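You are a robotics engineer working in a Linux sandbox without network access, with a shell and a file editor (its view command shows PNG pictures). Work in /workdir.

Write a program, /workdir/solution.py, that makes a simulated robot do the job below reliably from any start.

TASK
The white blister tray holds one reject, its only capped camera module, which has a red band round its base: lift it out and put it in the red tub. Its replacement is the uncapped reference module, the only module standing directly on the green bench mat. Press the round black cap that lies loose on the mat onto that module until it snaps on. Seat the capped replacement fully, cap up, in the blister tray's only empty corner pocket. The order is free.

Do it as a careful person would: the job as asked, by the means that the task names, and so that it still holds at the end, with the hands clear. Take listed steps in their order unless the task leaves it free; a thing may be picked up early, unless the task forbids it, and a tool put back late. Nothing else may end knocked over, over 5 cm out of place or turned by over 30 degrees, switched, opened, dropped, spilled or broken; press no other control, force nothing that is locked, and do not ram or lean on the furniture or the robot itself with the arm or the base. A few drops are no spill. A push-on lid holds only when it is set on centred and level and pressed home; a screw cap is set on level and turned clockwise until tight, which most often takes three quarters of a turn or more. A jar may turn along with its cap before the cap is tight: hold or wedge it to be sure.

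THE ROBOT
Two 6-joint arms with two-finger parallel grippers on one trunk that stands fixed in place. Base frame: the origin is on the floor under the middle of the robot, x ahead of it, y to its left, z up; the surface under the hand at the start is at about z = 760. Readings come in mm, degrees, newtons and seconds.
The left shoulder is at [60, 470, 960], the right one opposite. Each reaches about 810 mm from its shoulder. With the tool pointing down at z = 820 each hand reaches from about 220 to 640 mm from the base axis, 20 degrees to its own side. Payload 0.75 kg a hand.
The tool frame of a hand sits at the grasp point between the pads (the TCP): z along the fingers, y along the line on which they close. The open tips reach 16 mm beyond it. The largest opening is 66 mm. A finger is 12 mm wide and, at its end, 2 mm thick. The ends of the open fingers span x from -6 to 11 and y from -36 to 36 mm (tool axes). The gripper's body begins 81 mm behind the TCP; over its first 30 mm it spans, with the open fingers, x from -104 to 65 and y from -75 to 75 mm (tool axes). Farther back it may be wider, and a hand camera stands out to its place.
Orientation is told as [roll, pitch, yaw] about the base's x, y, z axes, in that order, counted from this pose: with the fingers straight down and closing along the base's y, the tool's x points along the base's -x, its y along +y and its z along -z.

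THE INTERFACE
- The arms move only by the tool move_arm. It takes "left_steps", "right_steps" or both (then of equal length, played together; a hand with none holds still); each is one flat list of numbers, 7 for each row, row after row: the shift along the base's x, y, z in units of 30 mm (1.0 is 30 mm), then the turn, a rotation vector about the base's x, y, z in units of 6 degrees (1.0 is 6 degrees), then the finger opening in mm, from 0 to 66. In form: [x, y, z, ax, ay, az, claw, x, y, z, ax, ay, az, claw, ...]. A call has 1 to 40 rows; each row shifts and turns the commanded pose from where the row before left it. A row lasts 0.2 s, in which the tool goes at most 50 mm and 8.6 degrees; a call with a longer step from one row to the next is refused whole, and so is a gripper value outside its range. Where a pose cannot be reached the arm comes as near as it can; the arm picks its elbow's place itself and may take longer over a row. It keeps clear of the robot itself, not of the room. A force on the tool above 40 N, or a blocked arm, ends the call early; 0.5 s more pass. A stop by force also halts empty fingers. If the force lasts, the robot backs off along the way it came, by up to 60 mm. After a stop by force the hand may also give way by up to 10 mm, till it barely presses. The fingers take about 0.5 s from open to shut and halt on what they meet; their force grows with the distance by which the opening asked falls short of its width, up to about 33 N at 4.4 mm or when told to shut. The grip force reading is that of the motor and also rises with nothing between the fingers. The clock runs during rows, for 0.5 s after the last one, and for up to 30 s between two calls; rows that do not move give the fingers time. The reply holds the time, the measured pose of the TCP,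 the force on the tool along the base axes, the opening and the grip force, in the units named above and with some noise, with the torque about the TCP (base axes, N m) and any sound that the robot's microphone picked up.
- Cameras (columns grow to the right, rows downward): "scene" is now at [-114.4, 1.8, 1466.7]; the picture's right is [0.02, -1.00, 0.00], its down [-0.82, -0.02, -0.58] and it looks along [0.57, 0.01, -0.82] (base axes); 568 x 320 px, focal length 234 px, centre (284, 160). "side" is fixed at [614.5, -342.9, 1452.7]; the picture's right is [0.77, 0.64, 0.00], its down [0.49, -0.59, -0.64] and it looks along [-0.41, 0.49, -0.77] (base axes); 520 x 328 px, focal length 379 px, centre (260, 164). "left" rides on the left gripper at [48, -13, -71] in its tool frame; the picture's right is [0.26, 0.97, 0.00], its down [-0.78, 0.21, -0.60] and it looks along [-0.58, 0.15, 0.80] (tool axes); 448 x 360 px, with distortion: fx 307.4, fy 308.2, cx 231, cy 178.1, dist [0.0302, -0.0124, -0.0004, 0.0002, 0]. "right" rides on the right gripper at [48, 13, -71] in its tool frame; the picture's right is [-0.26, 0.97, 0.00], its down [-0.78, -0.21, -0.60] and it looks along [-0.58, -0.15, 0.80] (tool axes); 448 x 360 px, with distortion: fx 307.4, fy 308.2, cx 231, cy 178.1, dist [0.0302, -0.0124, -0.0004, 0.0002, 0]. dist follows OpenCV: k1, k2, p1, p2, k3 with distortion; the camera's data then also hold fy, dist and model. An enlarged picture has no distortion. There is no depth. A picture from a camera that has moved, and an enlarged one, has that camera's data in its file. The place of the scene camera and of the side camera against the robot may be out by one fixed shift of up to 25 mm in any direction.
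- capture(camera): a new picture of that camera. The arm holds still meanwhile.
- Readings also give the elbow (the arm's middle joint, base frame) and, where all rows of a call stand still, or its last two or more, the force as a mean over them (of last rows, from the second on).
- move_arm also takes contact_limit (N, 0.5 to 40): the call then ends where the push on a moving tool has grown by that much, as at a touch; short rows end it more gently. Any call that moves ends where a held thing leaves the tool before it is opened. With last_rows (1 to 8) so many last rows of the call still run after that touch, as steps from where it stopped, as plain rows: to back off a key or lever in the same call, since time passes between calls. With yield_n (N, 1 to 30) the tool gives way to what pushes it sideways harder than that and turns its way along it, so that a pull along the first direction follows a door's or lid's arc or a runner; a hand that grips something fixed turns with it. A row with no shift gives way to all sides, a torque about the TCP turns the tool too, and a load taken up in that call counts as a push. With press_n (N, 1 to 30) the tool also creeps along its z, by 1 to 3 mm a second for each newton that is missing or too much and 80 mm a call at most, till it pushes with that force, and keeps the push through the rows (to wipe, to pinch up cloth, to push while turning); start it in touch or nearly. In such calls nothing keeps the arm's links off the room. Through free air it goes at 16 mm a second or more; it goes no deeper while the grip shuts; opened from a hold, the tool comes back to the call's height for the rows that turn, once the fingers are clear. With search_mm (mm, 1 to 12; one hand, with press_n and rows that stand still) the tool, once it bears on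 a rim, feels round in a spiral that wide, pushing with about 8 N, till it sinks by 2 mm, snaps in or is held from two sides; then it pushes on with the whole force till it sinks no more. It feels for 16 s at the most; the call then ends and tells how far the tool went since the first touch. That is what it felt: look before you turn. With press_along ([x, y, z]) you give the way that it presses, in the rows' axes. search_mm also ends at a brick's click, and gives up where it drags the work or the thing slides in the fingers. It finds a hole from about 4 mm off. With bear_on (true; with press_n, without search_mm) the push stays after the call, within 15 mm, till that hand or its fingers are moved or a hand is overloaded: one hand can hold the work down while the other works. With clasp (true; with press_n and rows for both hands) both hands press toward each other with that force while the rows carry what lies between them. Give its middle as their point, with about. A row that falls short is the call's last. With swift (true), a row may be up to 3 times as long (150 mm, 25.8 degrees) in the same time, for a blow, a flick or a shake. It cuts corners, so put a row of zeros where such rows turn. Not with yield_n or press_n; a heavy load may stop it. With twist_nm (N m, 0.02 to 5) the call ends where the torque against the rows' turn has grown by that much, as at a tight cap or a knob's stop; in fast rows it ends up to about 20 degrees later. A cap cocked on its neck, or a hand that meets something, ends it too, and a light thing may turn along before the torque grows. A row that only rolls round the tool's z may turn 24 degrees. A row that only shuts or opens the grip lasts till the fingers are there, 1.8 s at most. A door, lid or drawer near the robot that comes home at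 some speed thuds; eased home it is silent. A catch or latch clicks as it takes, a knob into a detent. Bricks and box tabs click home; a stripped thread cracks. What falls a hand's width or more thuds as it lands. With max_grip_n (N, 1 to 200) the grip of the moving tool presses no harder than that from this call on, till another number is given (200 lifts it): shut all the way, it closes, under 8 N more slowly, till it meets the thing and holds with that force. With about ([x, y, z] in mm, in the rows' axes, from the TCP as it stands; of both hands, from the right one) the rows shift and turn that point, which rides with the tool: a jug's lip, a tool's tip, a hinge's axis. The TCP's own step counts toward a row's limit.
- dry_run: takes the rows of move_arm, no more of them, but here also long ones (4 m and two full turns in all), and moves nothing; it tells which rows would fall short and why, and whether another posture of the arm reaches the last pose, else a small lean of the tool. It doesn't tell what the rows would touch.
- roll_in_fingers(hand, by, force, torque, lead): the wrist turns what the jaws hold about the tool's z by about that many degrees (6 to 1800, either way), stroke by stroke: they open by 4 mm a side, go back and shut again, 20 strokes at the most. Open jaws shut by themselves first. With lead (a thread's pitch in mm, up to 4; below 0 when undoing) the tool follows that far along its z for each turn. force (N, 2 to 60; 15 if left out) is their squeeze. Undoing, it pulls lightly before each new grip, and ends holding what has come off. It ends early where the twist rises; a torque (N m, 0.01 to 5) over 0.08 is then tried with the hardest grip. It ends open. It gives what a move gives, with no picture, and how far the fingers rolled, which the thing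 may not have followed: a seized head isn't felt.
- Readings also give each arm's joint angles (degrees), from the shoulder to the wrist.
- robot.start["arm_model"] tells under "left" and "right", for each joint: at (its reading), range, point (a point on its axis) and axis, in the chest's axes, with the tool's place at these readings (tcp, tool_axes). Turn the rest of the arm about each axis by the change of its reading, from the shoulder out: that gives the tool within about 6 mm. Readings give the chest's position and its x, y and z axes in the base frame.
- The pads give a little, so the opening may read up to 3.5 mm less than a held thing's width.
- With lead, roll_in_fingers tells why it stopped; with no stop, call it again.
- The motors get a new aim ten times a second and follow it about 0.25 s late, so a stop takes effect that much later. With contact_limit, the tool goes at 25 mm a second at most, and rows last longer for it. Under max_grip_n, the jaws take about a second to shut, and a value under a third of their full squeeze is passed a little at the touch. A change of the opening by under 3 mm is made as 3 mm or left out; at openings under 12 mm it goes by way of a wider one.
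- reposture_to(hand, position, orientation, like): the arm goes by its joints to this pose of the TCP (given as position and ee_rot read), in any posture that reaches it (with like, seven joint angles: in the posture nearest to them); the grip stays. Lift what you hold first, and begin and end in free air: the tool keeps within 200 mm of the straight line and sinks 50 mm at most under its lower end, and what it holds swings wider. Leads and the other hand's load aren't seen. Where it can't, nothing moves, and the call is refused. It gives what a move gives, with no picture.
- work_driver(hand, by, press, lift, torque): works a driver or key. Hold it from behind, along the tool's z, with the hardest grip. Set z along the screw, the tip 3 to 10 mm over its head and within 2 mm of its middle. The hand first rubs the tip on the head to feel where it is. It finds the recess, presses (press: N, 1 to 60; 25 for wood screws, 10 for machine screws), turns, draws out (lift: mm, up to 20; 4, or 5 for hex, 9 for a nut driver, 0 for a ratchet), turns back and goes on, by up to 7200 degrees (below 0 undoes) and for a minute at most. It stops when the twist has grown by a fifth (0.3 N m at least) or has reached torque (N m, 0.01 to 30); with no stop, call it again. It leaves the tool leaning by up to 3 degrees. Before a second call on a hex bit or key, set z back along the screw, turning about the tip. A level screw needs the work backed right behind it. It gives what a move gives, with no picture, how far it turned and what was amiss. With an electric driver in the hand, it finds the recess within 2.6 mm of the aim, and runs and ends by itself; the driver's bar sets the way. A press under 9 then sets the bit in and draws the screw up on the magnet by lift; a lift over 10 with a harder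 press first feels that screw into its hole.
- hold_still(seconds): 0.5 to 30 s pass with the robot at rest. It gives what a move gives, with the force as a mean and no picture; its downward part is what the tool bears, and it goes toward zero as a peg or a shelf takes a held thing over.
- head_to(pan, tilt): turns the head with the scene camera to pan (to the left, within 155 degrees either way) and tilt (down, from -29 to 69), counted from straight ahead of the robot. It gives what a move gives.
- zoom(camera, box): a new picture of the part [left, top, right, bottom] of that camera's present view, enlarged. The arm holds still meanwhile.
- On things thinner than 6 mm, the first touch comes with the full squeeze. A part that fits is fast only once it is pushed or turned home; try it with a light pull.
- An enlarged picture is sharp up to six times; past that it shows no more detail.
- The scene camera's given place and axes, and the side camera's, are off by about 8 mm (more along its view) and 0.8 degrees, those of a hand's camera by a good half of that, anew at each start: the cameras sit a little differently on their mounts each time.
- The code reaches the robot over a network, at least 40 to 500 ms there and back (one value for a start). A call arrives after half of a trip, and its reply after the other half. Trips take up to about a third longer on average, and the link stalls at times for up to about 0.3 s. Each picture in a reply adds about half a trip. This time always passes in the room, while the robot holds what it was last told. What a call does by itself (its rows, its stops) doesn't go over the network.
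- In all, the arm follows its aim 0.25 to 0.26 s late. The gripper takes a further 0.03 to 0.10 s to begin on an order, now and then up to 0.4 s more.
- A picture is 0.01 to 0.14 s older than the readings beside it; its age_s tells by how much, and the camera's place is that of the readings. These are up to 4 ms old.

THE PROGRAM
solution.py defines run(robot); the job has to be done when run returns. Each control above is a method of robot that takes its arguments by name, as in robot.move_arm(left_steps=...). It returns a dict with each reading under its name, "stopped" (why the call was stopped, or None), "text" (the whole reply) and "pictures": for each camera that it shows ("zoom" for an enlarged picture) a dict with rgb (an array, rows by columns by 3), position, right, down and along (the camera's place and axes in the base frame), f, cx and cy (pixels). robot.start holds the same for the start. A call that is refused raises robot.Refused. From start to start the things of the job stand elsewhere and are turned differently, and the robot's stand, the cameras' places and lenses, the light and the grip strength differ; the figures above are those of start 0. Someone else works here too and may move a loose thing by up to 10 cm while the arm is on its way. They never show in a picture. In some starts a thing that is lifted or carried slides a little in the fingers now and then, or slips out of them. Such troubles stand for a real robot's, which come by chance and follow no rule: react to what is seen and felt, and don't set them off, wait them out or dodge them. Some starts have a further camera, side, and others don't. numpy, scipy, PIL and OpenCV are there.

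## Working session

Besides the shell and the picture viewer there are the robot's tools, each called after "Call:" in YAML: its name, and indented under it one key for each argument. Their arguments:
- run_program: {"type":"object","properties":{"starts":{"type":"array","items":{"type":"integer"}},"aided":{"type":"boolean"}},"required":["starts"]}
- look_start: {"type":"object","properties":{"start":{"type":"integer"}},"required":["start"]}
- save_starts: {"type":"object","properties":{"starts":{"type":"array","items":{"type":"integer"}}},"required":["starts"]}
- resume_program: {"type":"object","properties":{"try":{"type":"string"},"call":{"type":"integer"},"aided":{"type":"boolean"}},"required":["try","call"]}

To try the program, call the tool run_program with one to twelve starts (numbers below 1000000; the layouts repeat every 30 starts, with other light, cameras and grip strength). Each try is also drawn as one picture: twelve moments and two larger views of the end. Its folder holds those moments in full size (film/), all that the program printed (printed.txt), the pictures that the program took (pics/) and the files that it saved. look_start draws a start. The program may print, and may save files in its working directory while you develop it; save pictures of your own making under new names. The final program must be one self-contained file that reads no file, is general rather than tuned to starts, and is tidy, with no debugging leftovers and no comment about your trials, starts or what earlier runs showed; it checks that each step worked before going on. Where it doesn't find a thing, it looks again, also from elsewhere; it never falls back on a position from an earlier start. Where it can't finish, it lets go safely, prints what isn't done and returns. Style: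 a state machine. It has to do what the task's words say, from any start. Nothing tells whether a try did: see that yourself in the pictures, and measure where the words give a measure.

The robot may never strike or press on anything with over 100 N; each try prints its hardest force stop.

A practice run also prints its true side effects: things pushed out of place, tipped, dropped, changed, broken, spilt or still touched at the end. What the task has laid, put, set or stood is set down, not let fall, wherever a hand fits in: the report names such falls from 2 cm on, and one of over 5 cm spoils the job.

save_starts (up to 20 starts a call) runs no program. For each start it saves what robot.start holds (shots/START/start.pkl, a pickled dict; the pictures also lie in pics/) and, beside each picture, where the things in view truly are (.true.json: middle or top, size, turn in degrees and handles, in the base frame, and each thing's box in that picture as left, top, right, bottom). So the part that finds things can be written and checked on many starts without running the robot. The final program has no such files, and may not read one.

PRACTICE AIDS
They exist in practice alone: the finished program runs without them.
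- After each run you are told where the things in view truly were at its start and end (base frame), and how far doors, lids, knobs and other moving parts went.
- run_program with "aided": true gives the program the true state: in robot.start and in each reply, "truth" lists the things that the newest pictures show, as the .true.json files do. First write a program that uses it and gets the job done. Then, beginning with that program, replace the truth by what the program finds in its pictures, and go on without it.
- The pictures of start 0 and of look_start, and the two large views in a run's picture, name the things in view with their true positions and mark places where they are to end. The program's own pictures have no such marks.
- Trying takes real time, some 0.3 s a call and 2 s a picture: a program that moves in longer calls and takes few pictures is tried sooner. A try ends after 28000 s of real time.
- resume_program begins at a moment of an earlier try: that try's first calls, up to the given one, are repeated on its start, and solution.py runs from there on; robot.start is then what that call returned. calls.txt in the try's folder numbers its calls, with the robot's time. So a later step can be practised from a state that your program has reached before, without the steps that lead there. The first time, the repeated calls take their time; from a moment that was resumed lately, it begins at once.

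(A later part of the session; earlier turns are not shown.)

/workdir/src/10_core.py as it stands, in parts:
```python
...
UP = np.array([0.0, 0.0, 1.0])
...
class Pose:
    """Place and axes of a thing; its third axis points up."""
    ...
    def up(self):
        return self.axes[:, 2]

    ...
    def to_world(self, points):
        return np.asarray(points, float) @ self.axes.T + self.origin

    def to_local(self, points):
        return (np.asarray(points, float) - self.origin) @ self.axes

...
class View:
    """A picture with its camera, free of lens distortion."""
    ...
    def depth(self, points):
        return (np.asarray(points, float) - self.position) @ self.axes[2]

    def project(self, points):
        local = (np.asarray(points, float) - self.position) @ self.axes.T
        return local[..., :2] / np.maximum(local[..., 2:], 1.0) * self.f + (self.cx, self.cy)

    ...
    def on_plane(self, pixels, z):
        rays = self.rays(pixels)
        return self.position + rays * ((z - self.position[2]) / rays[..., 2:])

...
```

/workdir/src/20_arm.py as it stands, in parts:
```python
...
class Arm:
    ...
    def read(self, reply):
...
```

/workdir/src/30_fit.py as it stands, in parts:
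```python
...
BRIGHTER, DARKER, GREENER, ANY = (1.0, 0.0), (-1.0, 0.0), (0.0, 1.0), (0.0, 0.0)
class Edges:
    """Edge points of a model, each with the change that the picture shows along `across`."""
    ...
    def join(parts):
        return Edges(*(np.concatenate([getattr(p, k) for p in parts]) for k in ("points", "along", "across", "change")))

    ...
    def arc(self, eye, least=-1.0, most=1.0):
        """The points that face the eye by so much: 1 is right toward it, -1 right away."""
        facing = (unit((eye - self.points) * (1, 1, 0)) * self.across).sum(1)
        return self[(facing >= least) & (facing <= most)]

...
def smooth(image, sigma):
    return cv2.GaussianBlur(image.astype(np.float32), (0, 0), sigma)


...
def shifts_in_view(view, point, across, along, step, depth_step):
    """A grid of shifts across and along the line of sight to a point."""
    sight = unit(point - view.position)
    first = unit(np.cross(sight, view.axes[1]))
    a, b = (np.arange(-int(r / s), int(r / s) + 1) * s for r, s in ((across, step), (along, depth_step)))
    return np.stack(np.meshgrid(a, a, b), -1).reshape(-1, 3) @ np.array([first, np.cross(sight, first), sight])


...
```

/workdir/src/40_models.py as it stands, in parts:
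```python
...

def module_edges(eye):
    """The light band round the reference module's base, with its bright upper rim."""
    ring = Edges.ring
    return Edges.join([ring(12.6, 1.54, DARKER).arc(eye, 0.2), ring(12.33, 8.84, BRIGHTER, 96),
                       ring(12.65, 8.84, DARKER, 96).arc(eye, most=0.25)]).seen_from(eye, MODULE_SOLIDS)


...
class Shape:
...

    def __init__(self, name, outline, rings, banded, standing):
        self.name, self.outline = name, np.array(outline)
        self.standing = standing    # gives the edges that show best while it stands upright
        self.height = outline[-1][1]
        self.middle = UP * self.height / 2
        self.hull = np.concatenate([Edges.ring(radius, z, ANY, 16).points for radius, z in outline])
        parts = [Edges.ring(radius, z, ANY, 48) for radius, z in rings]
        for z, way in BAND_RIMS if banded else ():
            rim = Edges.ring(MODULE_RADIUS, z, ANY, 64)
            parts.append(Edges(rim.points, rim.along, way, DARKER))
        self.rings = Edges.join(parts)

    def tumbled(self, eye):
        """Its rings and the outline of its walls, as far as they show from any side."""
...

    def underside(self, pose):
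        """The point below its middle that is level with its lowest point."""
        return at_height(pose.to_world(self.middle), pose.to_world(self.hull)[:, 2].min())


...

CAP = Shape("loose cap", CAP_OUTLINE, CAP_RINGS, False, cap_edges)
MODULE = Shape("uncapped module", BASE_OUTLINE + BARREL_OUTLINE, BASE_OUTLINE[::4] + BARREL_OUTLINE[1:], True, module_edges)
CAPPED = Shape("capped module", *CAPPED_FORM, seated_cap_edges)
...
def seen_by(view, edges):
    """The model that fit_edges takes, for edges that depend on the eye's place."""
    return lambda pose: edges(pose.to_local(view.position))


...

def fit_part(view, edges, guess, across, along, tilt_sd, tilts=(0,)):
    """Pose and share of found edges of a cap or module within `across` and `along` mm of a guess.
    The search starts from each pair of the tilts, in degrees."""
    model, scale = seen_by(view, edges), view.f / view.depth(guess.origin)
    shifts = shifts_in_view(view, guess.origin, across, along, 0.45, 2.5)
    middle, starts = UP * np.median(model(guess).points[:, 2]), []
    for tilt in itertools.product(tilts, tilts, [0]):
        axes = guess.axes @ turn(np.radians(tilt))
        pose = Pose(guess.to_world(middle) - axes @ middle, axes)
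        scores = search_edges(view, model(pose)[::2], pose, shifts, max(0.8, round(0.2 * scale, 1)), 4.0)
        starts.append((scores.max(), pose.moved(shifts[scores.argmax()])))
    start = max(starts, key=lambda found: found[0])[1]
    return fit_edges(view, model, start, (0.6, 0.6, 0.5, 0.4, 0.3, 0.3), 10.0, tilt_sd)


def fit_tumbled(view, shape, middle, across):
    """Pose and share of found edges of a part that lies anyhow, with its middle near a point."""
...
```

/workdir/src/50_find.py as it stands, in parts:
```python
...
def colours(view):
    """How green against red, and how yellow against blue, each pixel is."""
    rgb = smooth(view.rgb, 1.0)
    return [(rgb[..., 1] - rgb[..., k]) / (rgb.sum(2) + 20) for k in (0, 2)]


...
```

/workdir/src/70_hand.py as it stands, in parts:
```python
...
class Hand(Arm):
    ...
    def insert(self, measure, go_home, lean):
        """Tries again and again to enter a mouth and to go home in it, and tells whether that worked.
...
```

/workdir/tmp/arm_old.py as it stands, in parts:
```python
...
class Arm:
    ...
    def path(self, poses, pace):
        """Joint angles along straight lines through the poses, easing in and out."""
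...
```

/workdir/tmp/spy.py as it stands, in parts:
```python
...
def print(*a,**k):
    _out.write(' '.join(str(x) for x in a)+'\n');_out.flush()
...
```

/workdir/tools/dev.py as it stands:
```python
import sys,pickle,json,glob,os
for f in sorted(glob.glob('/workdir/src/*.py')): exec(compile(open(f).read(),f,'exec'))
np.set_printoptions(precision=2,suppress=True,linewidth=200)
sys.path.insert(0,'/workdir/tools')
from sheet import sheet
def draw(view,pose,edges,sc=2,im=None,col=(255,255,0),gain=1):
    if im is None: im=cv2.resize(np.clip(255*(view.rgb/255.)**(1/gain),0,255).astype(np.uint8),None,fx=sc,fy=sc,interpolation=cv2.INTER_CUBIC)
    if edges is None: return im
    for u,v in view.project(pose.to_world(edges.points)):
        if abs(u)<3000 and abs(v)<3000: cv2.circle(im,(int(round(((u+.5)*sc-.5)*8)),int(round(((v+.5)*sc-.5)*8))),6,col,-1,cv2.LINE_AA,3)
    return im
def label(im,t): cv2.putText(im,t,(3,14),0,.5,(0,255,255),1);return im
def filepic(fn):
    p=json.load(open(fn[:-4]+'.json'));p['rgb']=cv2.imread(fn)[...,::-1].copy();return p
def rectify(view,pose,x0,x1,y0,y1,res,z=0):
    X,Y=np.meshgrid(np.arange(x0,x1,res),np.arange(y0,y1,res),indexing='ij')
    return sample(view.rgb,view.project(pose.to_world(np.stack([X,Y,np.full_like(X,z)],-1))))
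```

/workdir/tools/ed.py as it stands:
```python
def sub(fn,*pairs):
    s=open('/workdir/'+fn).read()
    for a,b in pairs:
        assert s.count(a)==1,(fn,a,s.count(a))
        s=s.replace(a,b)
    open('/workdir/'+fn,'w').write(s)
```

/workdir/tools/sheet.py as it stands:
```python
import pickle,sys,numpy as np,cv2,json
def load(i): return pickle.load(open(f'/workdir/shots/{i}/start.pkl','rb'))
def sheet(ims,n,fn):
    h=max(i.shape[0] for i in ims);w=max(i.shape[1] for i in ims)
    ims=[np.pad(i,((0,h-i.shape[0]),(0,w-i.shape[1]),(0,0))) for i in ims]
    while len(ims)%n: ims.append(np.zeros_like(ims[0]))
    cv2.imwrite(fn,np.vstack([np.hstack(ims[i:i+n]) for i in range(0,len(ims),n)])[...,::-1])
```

```bash
cd /workdir; python3 - <<'E'
import re,glob,numpy as np
V=lambda s:np.array(s.split(),float)
for d in sorted(glob.glob('runs/02[345]*')):
    out=[]
    for l in open(d+'/log.txt'):
        if l.startswith('  cand') and float(l.split()[-1])>0.65:
            a,b,u=map(V,re.findall(r'\[(.*?)\]',l))
            out.append(f"{l.split()[1][:3]} z{b[2]:.0f}({b[2]-a[2]+8:+.0f}) t{np.degrees(np.arccos(u[2].clip(-1,1))):.0f}|{np.degrees(np.hypot(*u[:2])):.0f} {l.split()[-1]}")
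    print(d[5:],'; '.join(out[:8]))
E
cat > tmp/o5.py <<'E'
exec(open('/workdir/tools/dev.py').read())
FLIP=np.diag([1.,-1,-1])
def mouth(eye):
    ring=Edges.ring
    return Edges.join([ring(11.8,0,DARKER).arc(eye,0.1),ring(11.8,0,ANY).arc(eye,most=0.1),ring(10.55,0,BRIGHTER).arc(eye,most=0.2),ring(10.55,0,ANY).arc(eye,0.2)])
ims=[]
for run,idx in [('024_start3',[120,138,167]),('024_start13',[35,65,93]),('024_start16',[105,119])]:
    m,T,data=pickle.load(open('runs/'+run+'/data.pkl','rb'))
    for i in idx:
        v=View(data[i]['pic']);spot=v.on_plane((v.width/2,v.height/2),765)
        pose,sh=fit_part(v,mouth,Pose(spot+UP*5,FLIP),13,30,3.0)
        print(run,i,pose.origin,pose.up,round(sh,2))
        r=rectify(v,pose,-16,16,-16,16,0.07)
        r=np.clip(255*(r/255.)**(1/1.6),0,255).astype(np.uint8)
        for rad in (11.8,10.55):
            for a in range(0,360,10): cv2.circle(r,(int((16+rad*np.cos(np.radians(a)))/.07),int((16+rad*np.sin(np.radians(a)))/.07)),1,(255,255,0),-1)
        ims.append(r)
sheet(ims,4,'tmp/a.png')
E
python3 tmp/o5.py
```

```text
023_start0 loo z768(+8) t0|3 1.0; unc z763(-5) t0|4 0.89; cap z764(+4) t0|1 0.99; cap z765(+0) t0|1 0.99
023_start12 loo z763(+3) t0|1 0.98; unc z761(-2) t0|2 0.83; cap z764(+2) t0|1 1.0; cap z771(+11) t0|3 1.0; cap z769(+1) t0|3 0.95
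023_start13 loo z758(-2) t0|2 1.0; unc z757(-1) t0|2 0.9; loo z758(+0) t0|2 0.99; unc z757(-0) t0|2 0.91; cap z757(+0) t0|2 1.0; cap z758(+1) t0|2 0.97
024_start0 loo z768(+8) t0|3 1.0; unc z763(-5) t0|4 0.91
024_start1 loo z762(+2) t0|2 1.0; unc z758(-4) t0|4 0.85
024_start12 loo z764(+4) t0|1 0.96; unc z761(-2) t0|2 0.87
024_start13 loo z758(-2) t0|2 1.0; unc z757(-1) t0|2 0.9
024_start16 loo z757(-3) t0|2 1.0; unc z757(+1) t0|2 0.89; loo z771(+13) t0|2 1.0; unc z757(-13) t0|2 0.81
024_start3 loo z766(+6) t0|1 1.0; unc z763(-2) t0|1 0.78
024_start5 loo z766(+6) t0|2 1.0; unc z764(-1) t0|2 0.88
024_start8 loo z772(+12) t0|1 1.0; unc z769(-3) t0|2 0.7
025_start12 loo z764(+4) t0|1 0.96; unc z761(-3) t0|2 0.9
025_start13 loo z758(-2) t0|2 1.0; unc z757(-1) t0|1 0.89
025_start16 loo z757(-3) t0|2 1.0; unc z757(+1) t0|2 0.89
025_start3 loo z766(+6) t0|1 1.0; unc z763(-2) t0|1 0.78
024_start3 120 [491.49  82.19 778.25] [ 0.01  0.01 -1.  ] 0.94
024_start3 138 [490.28  80.83 775.93] [ 0.01  0.02 -1.  ] 0.94
024_start3 167 [415.51 147.27 773.96] [-0.02  0.01 -1.  ] 0.82
024_start13 35 [470.28 196.9  771.05] [-0.    0.04 -1.  ] 0.87
024_start13 65 [468.18 195.89 769.61] [-0.01  0.03 -1.  ] 0.97
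024_start13 93 [479.26 189.86 770.64] [ 0.03  0.04 -1.  ] 0.99
024_start16 105 [457.36  25.44 771.07] [-0.    0.04 -1.  ] 0.94
024_start16 119 [475.1  -66.49 780.93] [-0.01 -0.   -1.  ] 0.26
```

View /workdir/tmp/a.png

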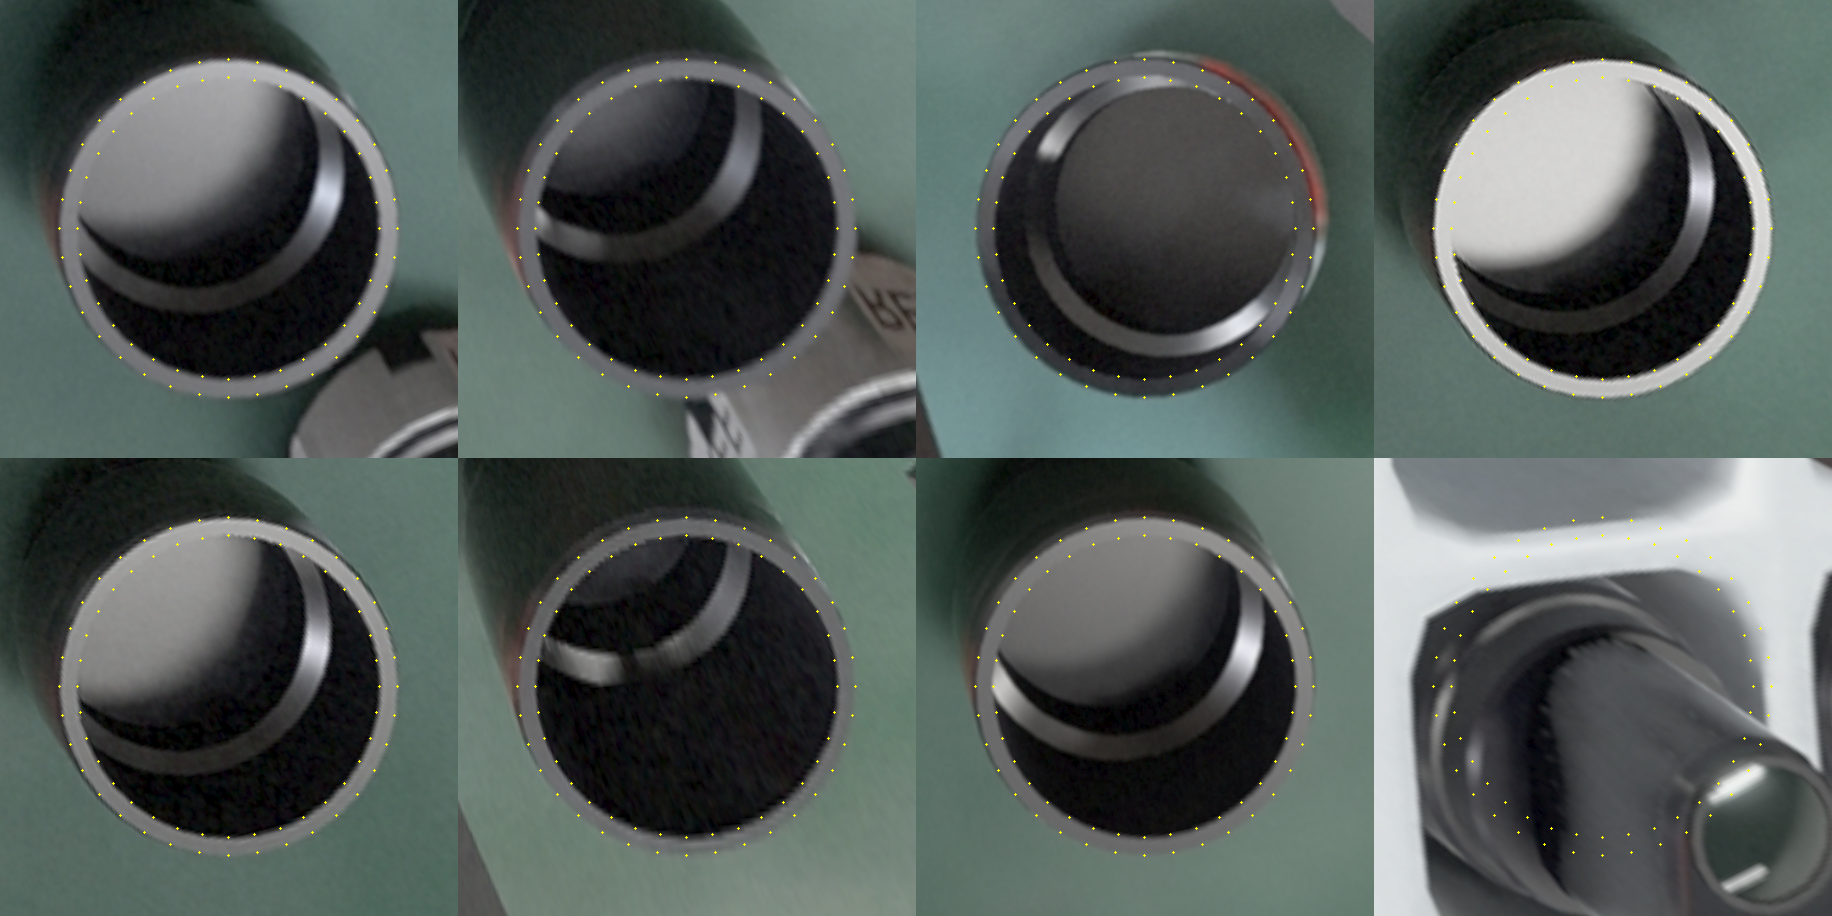

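```bash
cd /workdir; python3 - <<'E'
import re,glob,numpy as np
V=lambda s:np.array(s.split(),float)
for d in sorted(glob.glob('runs/02[34]*')):
    cur=[];st=''
    for l in open(d+'/log.txt'):
        if l.startswith('=='):
            if cur: print(d[7:],st,' | '.join(cur))
            cur=[];st=l.split()[1]
        if l.startswith('    snk'): e=V(re.findall(r'\[(.*?)\]',l)[1]);r=l.split()[-1]
        if l.startswith('  lower'):
            f=V(re.findall(r'\[(.*?)\]',l)[0])
            cur.append((r+': ' if not cur else '')+f"{l.split()[1]} o{e[0]:.1f} F{f[2]:.1f}")
E
```

```text
3_start0 SEAT 535: 1.4 o0.7 F5.8 | 4.2 o-1.1 F5.5 | 2.7 o0.1 F7.4 | 0.0 o1.1 F10.0
3_start0 DISCARD 508: 3.9 o0.1 F4.6 | 2.3 o0.8 F4.7 | 1.7 o0.1 F7.7 | 0.2 o1.4 F9.6
3_start12 SET_ASIDE 464: 3.2 o0.8 F5.8 | 3.1 o0.1 F6.3 | 2.9 o0.4 F5.8 | 1.6 o1.3 F8.5 | 0.2 o0.7 F11.1
3_start12 SEAT 465: 1.9 o0.6 F6.3 | 2.9 o-1.0 F6.8 | 1.1 o1.4 F9.6
3_start12 DISCARD 544: 2.9 o1.5 F4.7 | 2.6 o-0.5 F4.0 | 0.6 o1.2 F7.1
3_start13 RECOVER 491: 4.4 o-0.7 F3.1 | 2.1 o0.4 F4.1 | 1.9 o1.5 F5.6 | 1.9 o2.8 F5.4 | 0.7 o0.6 F6.6
3_start13 SEAT 516: 3.1 o0.4 F4.2 | 3.8 o0.1 F5.4 | 0.2 o0.7 F7.4
3_start13 DISCARD 351: 2.2 o2.9 F5.8 | 2.7 o0.4 F6.9 | 1.6 o0.6 F10.7 | 1.3 o2.1 F13.4
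4_start13 SET_ASIDE 445: 3.7 o0.4 F5.6 | 2.6 o0.6 F6.0 | 1.6 o1.9 F7.7 | 2.6 o0.6 F10.1 | 1.2 o0.4 F14.1
4_start13 SET_ASIDE 436: 3.3 o1.7 F5.2 | 2.7 o-0.3 F6.9 | 0.1 o1.0 F10.2
4_start13 SET_ASIDE 335: 2.9 o0.9 F6.1 | 0.1 o-0.2 F10.5
4_start13 SET_ASIDE 446: 4.8 o-1.4 F5.1 | 1.4 o0.6 F5.7
4_start16 RECOVER 503: 0.8 o1.4 F4.1
4_start16 SET_ASIDE 514: 2.6 o-0.5 F6.4 | 0.6 o1.2 F9.2
4_start16 SET_ASIDE 513: 2.4 o-0.2 F2.8 | 5.8 o-0.9 F3.5 | 0.8 o-0.5 F5.4
4_start3 SET_ASIDE 467: 2.8 o-0.4 F7.4 | -0.5 o0.2 F18.6
4_start3 RECOVER 465: 3.2 o-0.4 F6.1 | 2.0 o1.9 F6.0 | 3.3 o-0.3 F7.5 | 1.6 o0.4 F9.4 | 0.2 o1.5 F14.3
```

```bash
cd /workdir; python3 - <<'E'
import sys;sys.path.insert(0,'tools')
from ed import sub
sub('src/40_models.py',
('''def module_edges(eye):''','''def mouth_edges(eye):
    """The rim and the inner shoulder of a cap that lies open side up."""
    ring = Edges.ring
    return Edges.join([
        ring(11.8, 0, DARKER).arc(eye, 0.1), ring(11.8, 0, ANY).arc(eye, most=0.1),
        ring(10.55, 0, BRIGHTER).arc(eye, most=0.2), ring(10.55, 0, ANY).arc(eye, 0.2),
        ring(10.55, 7.0, DARKER).arc(eye, most=-0.6), ring(9.45, 7.5, BRIGHTER).arc(eye, most=-0.6)])


def module_edges(eye):'''),
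('''    def __init__(self, name, outline, rings, banded, standing):
        self.name, self.outline = name, np.array(outline)
        self.standing = standing    # gives the edges that show best while it stands upright
''','''    def __init__(self, name, outline, rings, banded, standing, upturned=None):
        self.name, self.outline = name, np.array(outline)
        self.standing, self.upturned = standing, upturned   # give the edges that show best in these poses
'''),
('''    def underside(self, pose):''','''    def edges_for(self, pose):
        if abs(pose.up[2]) < 0.82:
            return self.tumbled
        return self.standing if pose.up[2] > 0 else self.upturned or self.tumbled

    def underside(self, pose):'''),
("False, cap_edges)","False, cap_edges, mouth_edges)"),
('''def fit_part(view, edges, guess, across, along, tilt_sd, tilts=(0,)):
    """Pose and share of found edges of a cap or module within `across` and `along` mm of a guess.
    The search starts from each pair of the tilts, in degrees."""
    model, scale = seen_by(view, edges), view.f / view.depth(guess.origin)
    shifts = shifts_in_view(view, guess.origin, across, along, 0.45, 2.5)
''','''def fit_part(view, edges, guess, across, along, tilt_sd, tilts=(0,), step=0.45):
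    """Pose and share of found edges of a cap or module within `across` and `along` mm of a guess.
    The search starts from each pair of the tilts, in degrees."""
    model, scale = seen_by(view, edges), view.f / view.depth(guess.origin)
    shifts = shifts_in_view(view, guess.origin, across, along, step, 5.5 * step)
'''),
("max(0.8, round(0.2 * scale, 1))","max(0.8, round(0.45 * step * scale, 1))"),
("(0.6, 0.6, 0.5, 0.4, 0.3, 0.3), 10.0, tilt_sd)","(1.35 * step, 1.35 * step, 0.5, 0.4, 0.3, 0.3), 10.0, tilt_sd)"),
)
E
cat > tmp/o6.py <<'E'
exec(open('/workdir/tools/dev.py').read())
import time
FLIP=np.diag([1.,-1,-1])
def solid(view,shape,pose):
    m=np.zeros(view.rgb.shape[:2],np.uint8)
    for (r0,z0),(r1,z1) in zip(shape.outline,shape.outline[1:]):
        pts=np.concatenate([Edges.ring(r0,z0,ANY,24).points,Edges.ring(r1,z1,ANY,24).points])
        cv2.fillConvexPoly(m,cv2.convexHull(view.project(pose.to_world(pts)).astype(np.int32)),1)
    sc=view.f/view.depth(pose.origin)
    d=cv2.distanceTransform(1-m,cv2.DIST_L2,3)/sc
    g,_=colours(view);b=smooth(view.rgb.mean(2),1)
    lv=np.median(g[g>0.04]) if (g>0.04).mean()>.02 else .1
    mat=(g>.55*lv);mb=np.median(b[mat]) if mat.any() else 50
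    return round(float((mat&(b>.45*mb))[m>0].mean()),2),round(float(mat[(d>1)&(d<4)].mean()),2)
L=[]
for run,idx in [('024_start3',[120,138,160,167,192,213,236,281]),('024_start13',[35,36,44,52,65,66,77,78,93,104,111]),('024_start16',[105,106,119,120,121,122,139,353,356])]:
    m,T,data=pickle.load(open('runs/'+run+'/data.pkl','rb'))
    L+=[(f'{run[9:]}_{i}',data[i]['pic'],CAP) for i in idx if data[i]['pic'].get('dist') is None]
L+=[(f'{r}_{i}{tag[3:6]}',pic,CAP if 'rou' in tag else CAPPED) for r,i,tag,pic,o,ax,share in pickle.load(open('tmp/odd.pkl','rb'))[::2]]
ims=[]
for name,pic,shape in L:
    v=View(pic);spot=v.on_plane((v.width/2,v.height/2),768);t=time.time()
    a=fit_part(v,shape.standing,Pose(spot-shape.middle),13,26,6.0,(-18,0,18),0.9)
    b=fit_part(v,mouth_edges,Pose(spot+CAP.middle,FLIP),13,26,6.0,(-18,0,18),0.9);t1=time.time()-t
    c=fit_tumbled(v,shape,spot,14)
    mo=fit_part(v,module_edges,Pose(spot-MODULE.middle),13,26,3.0)
    print(f'{name:10s} st {a[1]:.2f} mouth {b[1]:.2f} {b[0].up[2]:.2f} mod {mo[1]:.2f} tum {c[1]:.2f}',c[0].up,f'dz {shape.underside(c[0])[2]-760:.0f}',solid(v,shape,c[0]),f'{t1:.1f}s')
    ims.append(label(cv2.resize(draw(v,c[0],shape.tumbled(c[0].to_local(v.position)),1,gain=1.5),(224,180)),name))
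sheet(ims,8,'tmp/a.png')
E
python3 tmp/o6.py
```

```text
3_120      st 0.35 mouth 0.77 -1.00 mod 0.41 tum 0.49 [ 0.88 -0.47  0.  ] dz -22 (0.0, 0.73) 2.8s
3_138      st 0.26 mouth 0.55 -1.00 mod 0.50 tum 0.40 [-0.07  0.2   0.98] dz 8 (0.04, 0.56) 2.6s
3_160      st 0.34 mouth 0.71 -1.00 mod 0.37 tum 0.39 [ 0.9  -0.39  0.19] dz -7 (0.02, 0.94) 2.6s
3_167      st 0.35 mouth 0.56 -0.99 mod 0.39 tum 0.70 [ 0.26  0.17 -0.95] dz 1 (0.02, 1.0) 2.9s
3_192      st 0.25 mouth 0.30 -0.95 mod 0.75 tum 0.44 [-0.57  0.28  0.77] dz 3 (0.08, 0.84) 2.9s
3_213      st 0.26 mouth 0.32 -0.89 mod 0.86 tum 0.43 [-0.33  0.2   0.92] dz 26 (0.1, 0.95) 2.5s
3_236      st 0.26 mouth 0.37 -0.90 mod 0.79 tum 0.43 [-0.12  0.1   0.99] dz -3 (0.05, 0.68) 2.6s
3_281      st 0.05 mouth 0.05 -0.90 mod 0.08 tum 0.42 [ 1.   -0.03  0.01] dz -33 (0.0, 0.3) 2.5s
13_35      st 0.33 mouth 0.70 -1.00 mod 0.23 tum 0.37 [-0.65  0.73  0.21] dz -29 (0.01, 0.84) 2.6s
13_36      st 0.31 mouth 0.25 -0.89 mod 0.39 tum 0.56 [-0.04 -0.03  1.  ] dz 14 (0.11, 0.95) 2.5s
13_44      st 0.33 mouth 0.29 -0.90 mod 0.97 tum 0.56 [-0.01 -0.02  1.  ] dz 11 (0.07, 0.92) 2.6s
13_52      st 0.37 mouth 0.30 -0.84 mod 0.97 tum 0.46 [-0.14  0.07  0.99] dz 11 (0.07, 0.93) 2.5s
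13_65      st 0.31 mouth 0.76 -1.00 mod 0.42 tum 0.83 [-0.01  0.04 -1.  ] dz -2 (0.01, 1.0) 2.4s
13_66      st 0.18 mouth 0.23 -1.00 mod 0.14 tum 0.41 [ 0.57 -0.66  0.5 ] dz -42 (0.15, 0.62) 2.4s
13_77      st 0.23 mouth 0.25 -0.94 mod 0.16 tum 0.62 [-0.41  0.74 -0.54] dz -25 (0.02, 0.59) 2.4s
13_78      st 0.24 mouth 0.29 -0.90 mod 0.15 tum 0.48 [-0.37  0.65 -0.66] dz -10 (0.0, 0.52) 2.3s
13_93      st 0.30 mouth 0.42 -1.00 mod 0.53 tum 0.72 [ 0.03  0.03 -1.  ] dz -1 (0.02, 1.0) 2.4s
13_104     st 0.70 mouth 0.66 -0.94 mod 0.62 tum 0.99 [ 0.01  1.   -0.01] dz 14 (0.0, 0.0) 2.2s
13_111     st 0.16 mouth 0.16 -0.90 mod 0.13 tum 0.52 [ 0.06  0.9  -0.43] dz 23 (0.0, 0.3) 2.4s
16_105     st 0.24 mouth 0.61 -1.00 mod 0.32 tum 0.63 [ 0.    0.01 -1.  ] dz 1 (0.01, 1.0) 2.5s
16_106     st 0.23 mouth 0.34 -1.00 mod 0.88 tum 0.50 [ 0.08  0.01 -1.  ] dz 8 (0.04, 0.94) 2.6s
16_119     st 0.20 mouth 0.22 -0.92 mod 0.27 tum 0.55 [ 0.06  0.71 -0.7 ] dz -4 (0.0, 0.24) 2.5s
16_120     st 0.36 mouth 0.26 -0.89 mod 0.36 tum 0.56 [ 0.04  0.6  -0.8 ] dz -8 (0.0, 0.06) 2.4s
16_121     st 0.18 mouth 0.16 -0.95 mod 0.37 tum 0.79 [-0.67 -0.3   0.68] dz -18 (1.0, 1.0) 2.2s
16_122     st 0.47 mouth 0.51 -0.92 mod 0.48 tum 0.70 [ 0.17 -0.91  0.38] dz -25 (0.0, 0.0) 2.3s
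16_139     st 0.30 mouth 0.25 -0.97 mod 0.88 tum 0.56 [ 0.08 -0.02 -1.  ] dz 7 (0.04, 0.95) 2.4s
16_353     st 0.06 mouth 0.07 -0.84 mod 0.10 tum 0.35 [-0.92  0.05 -0.39] dz -53 (0.56, 0.63) 2.4s
16_356     st 0.14 mouth 0.21 -0.95 mod 0.14 tum 0.57 [ 0.03 -1.   -0.09] dz -9 (0.0, 0.58) 2.3s
1_45ref    st 0.27 mouth 0.35 -0.86 mod 0.91 tum 0.74 [ 0.04  0.04 -1.  ] dz -7 (0.01, 1.0) 2.3s
1_49ref    st 0.32 mouth 0.28 -0.88 mod 0.91 tum 0.67 [ 0.05 -0.01 -1.  ] dz -3 (0.01, 0.99) 2.5s
10_40ref   st 0.24 mouth 0.23 -0.89 mod 0.10 tum 0.78 [ 0.23 -0.97 -0.  ] dz -7 (0.01, 0.95) 2.3s
10_58red   st 0.18 mouth 0.34 -0.90 mod 0.22 tum 0.53 [ 0.79 -0.61  0.01] dz 3 (0.01, 0.98) 2.3s
10_62red   st 0.19 mouth 0.21 -1.00 mod 0.18 tum 0.68 [ 0.78 -0.63 -0.01] dz 4 (0.01, 0.93) 2.3s
18_24rou   st 0.13 mouth 0.18 -0.92 mod 0.09 tum 0.79 [0.29 0.95 0.07] dz -14 (0.01, 1.0) 2.3s
18_48red   st 0.30 mouth 0.25 -0.90 mod 0.25 tum 0.78 [0.82 0.58 0.  ] dz -1 (0.01, 0.98) 2.3s
18_52red   st 0.26 mouth 0.20 -0.97 mod 0.10 tum 0.63 [ 0.81  0.59 -0.  ] dz 1 (0.01, 0.99) 2.2s
5_40ref    st 0.20 mouth 0.18 -0.94 mod 0.17 tum 0.69 [0.54 0.84 0.03] dz 2 (0.03, 0.99) 2.1s
5_58red    st 0.23 mouth 0.35 -0.91 mod 0.12 tum 0.53 [ 0.61 -0.79 -0.06] dz -2 (0.01, 0.98) 2.3s
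5_62red    st 0.21 mouth 0.29 -0.91 mod 0.15 tum 0.69 [ 0.6  -0.79 -0.09] dz 1 (0.04, 1.0) 2.4s
```

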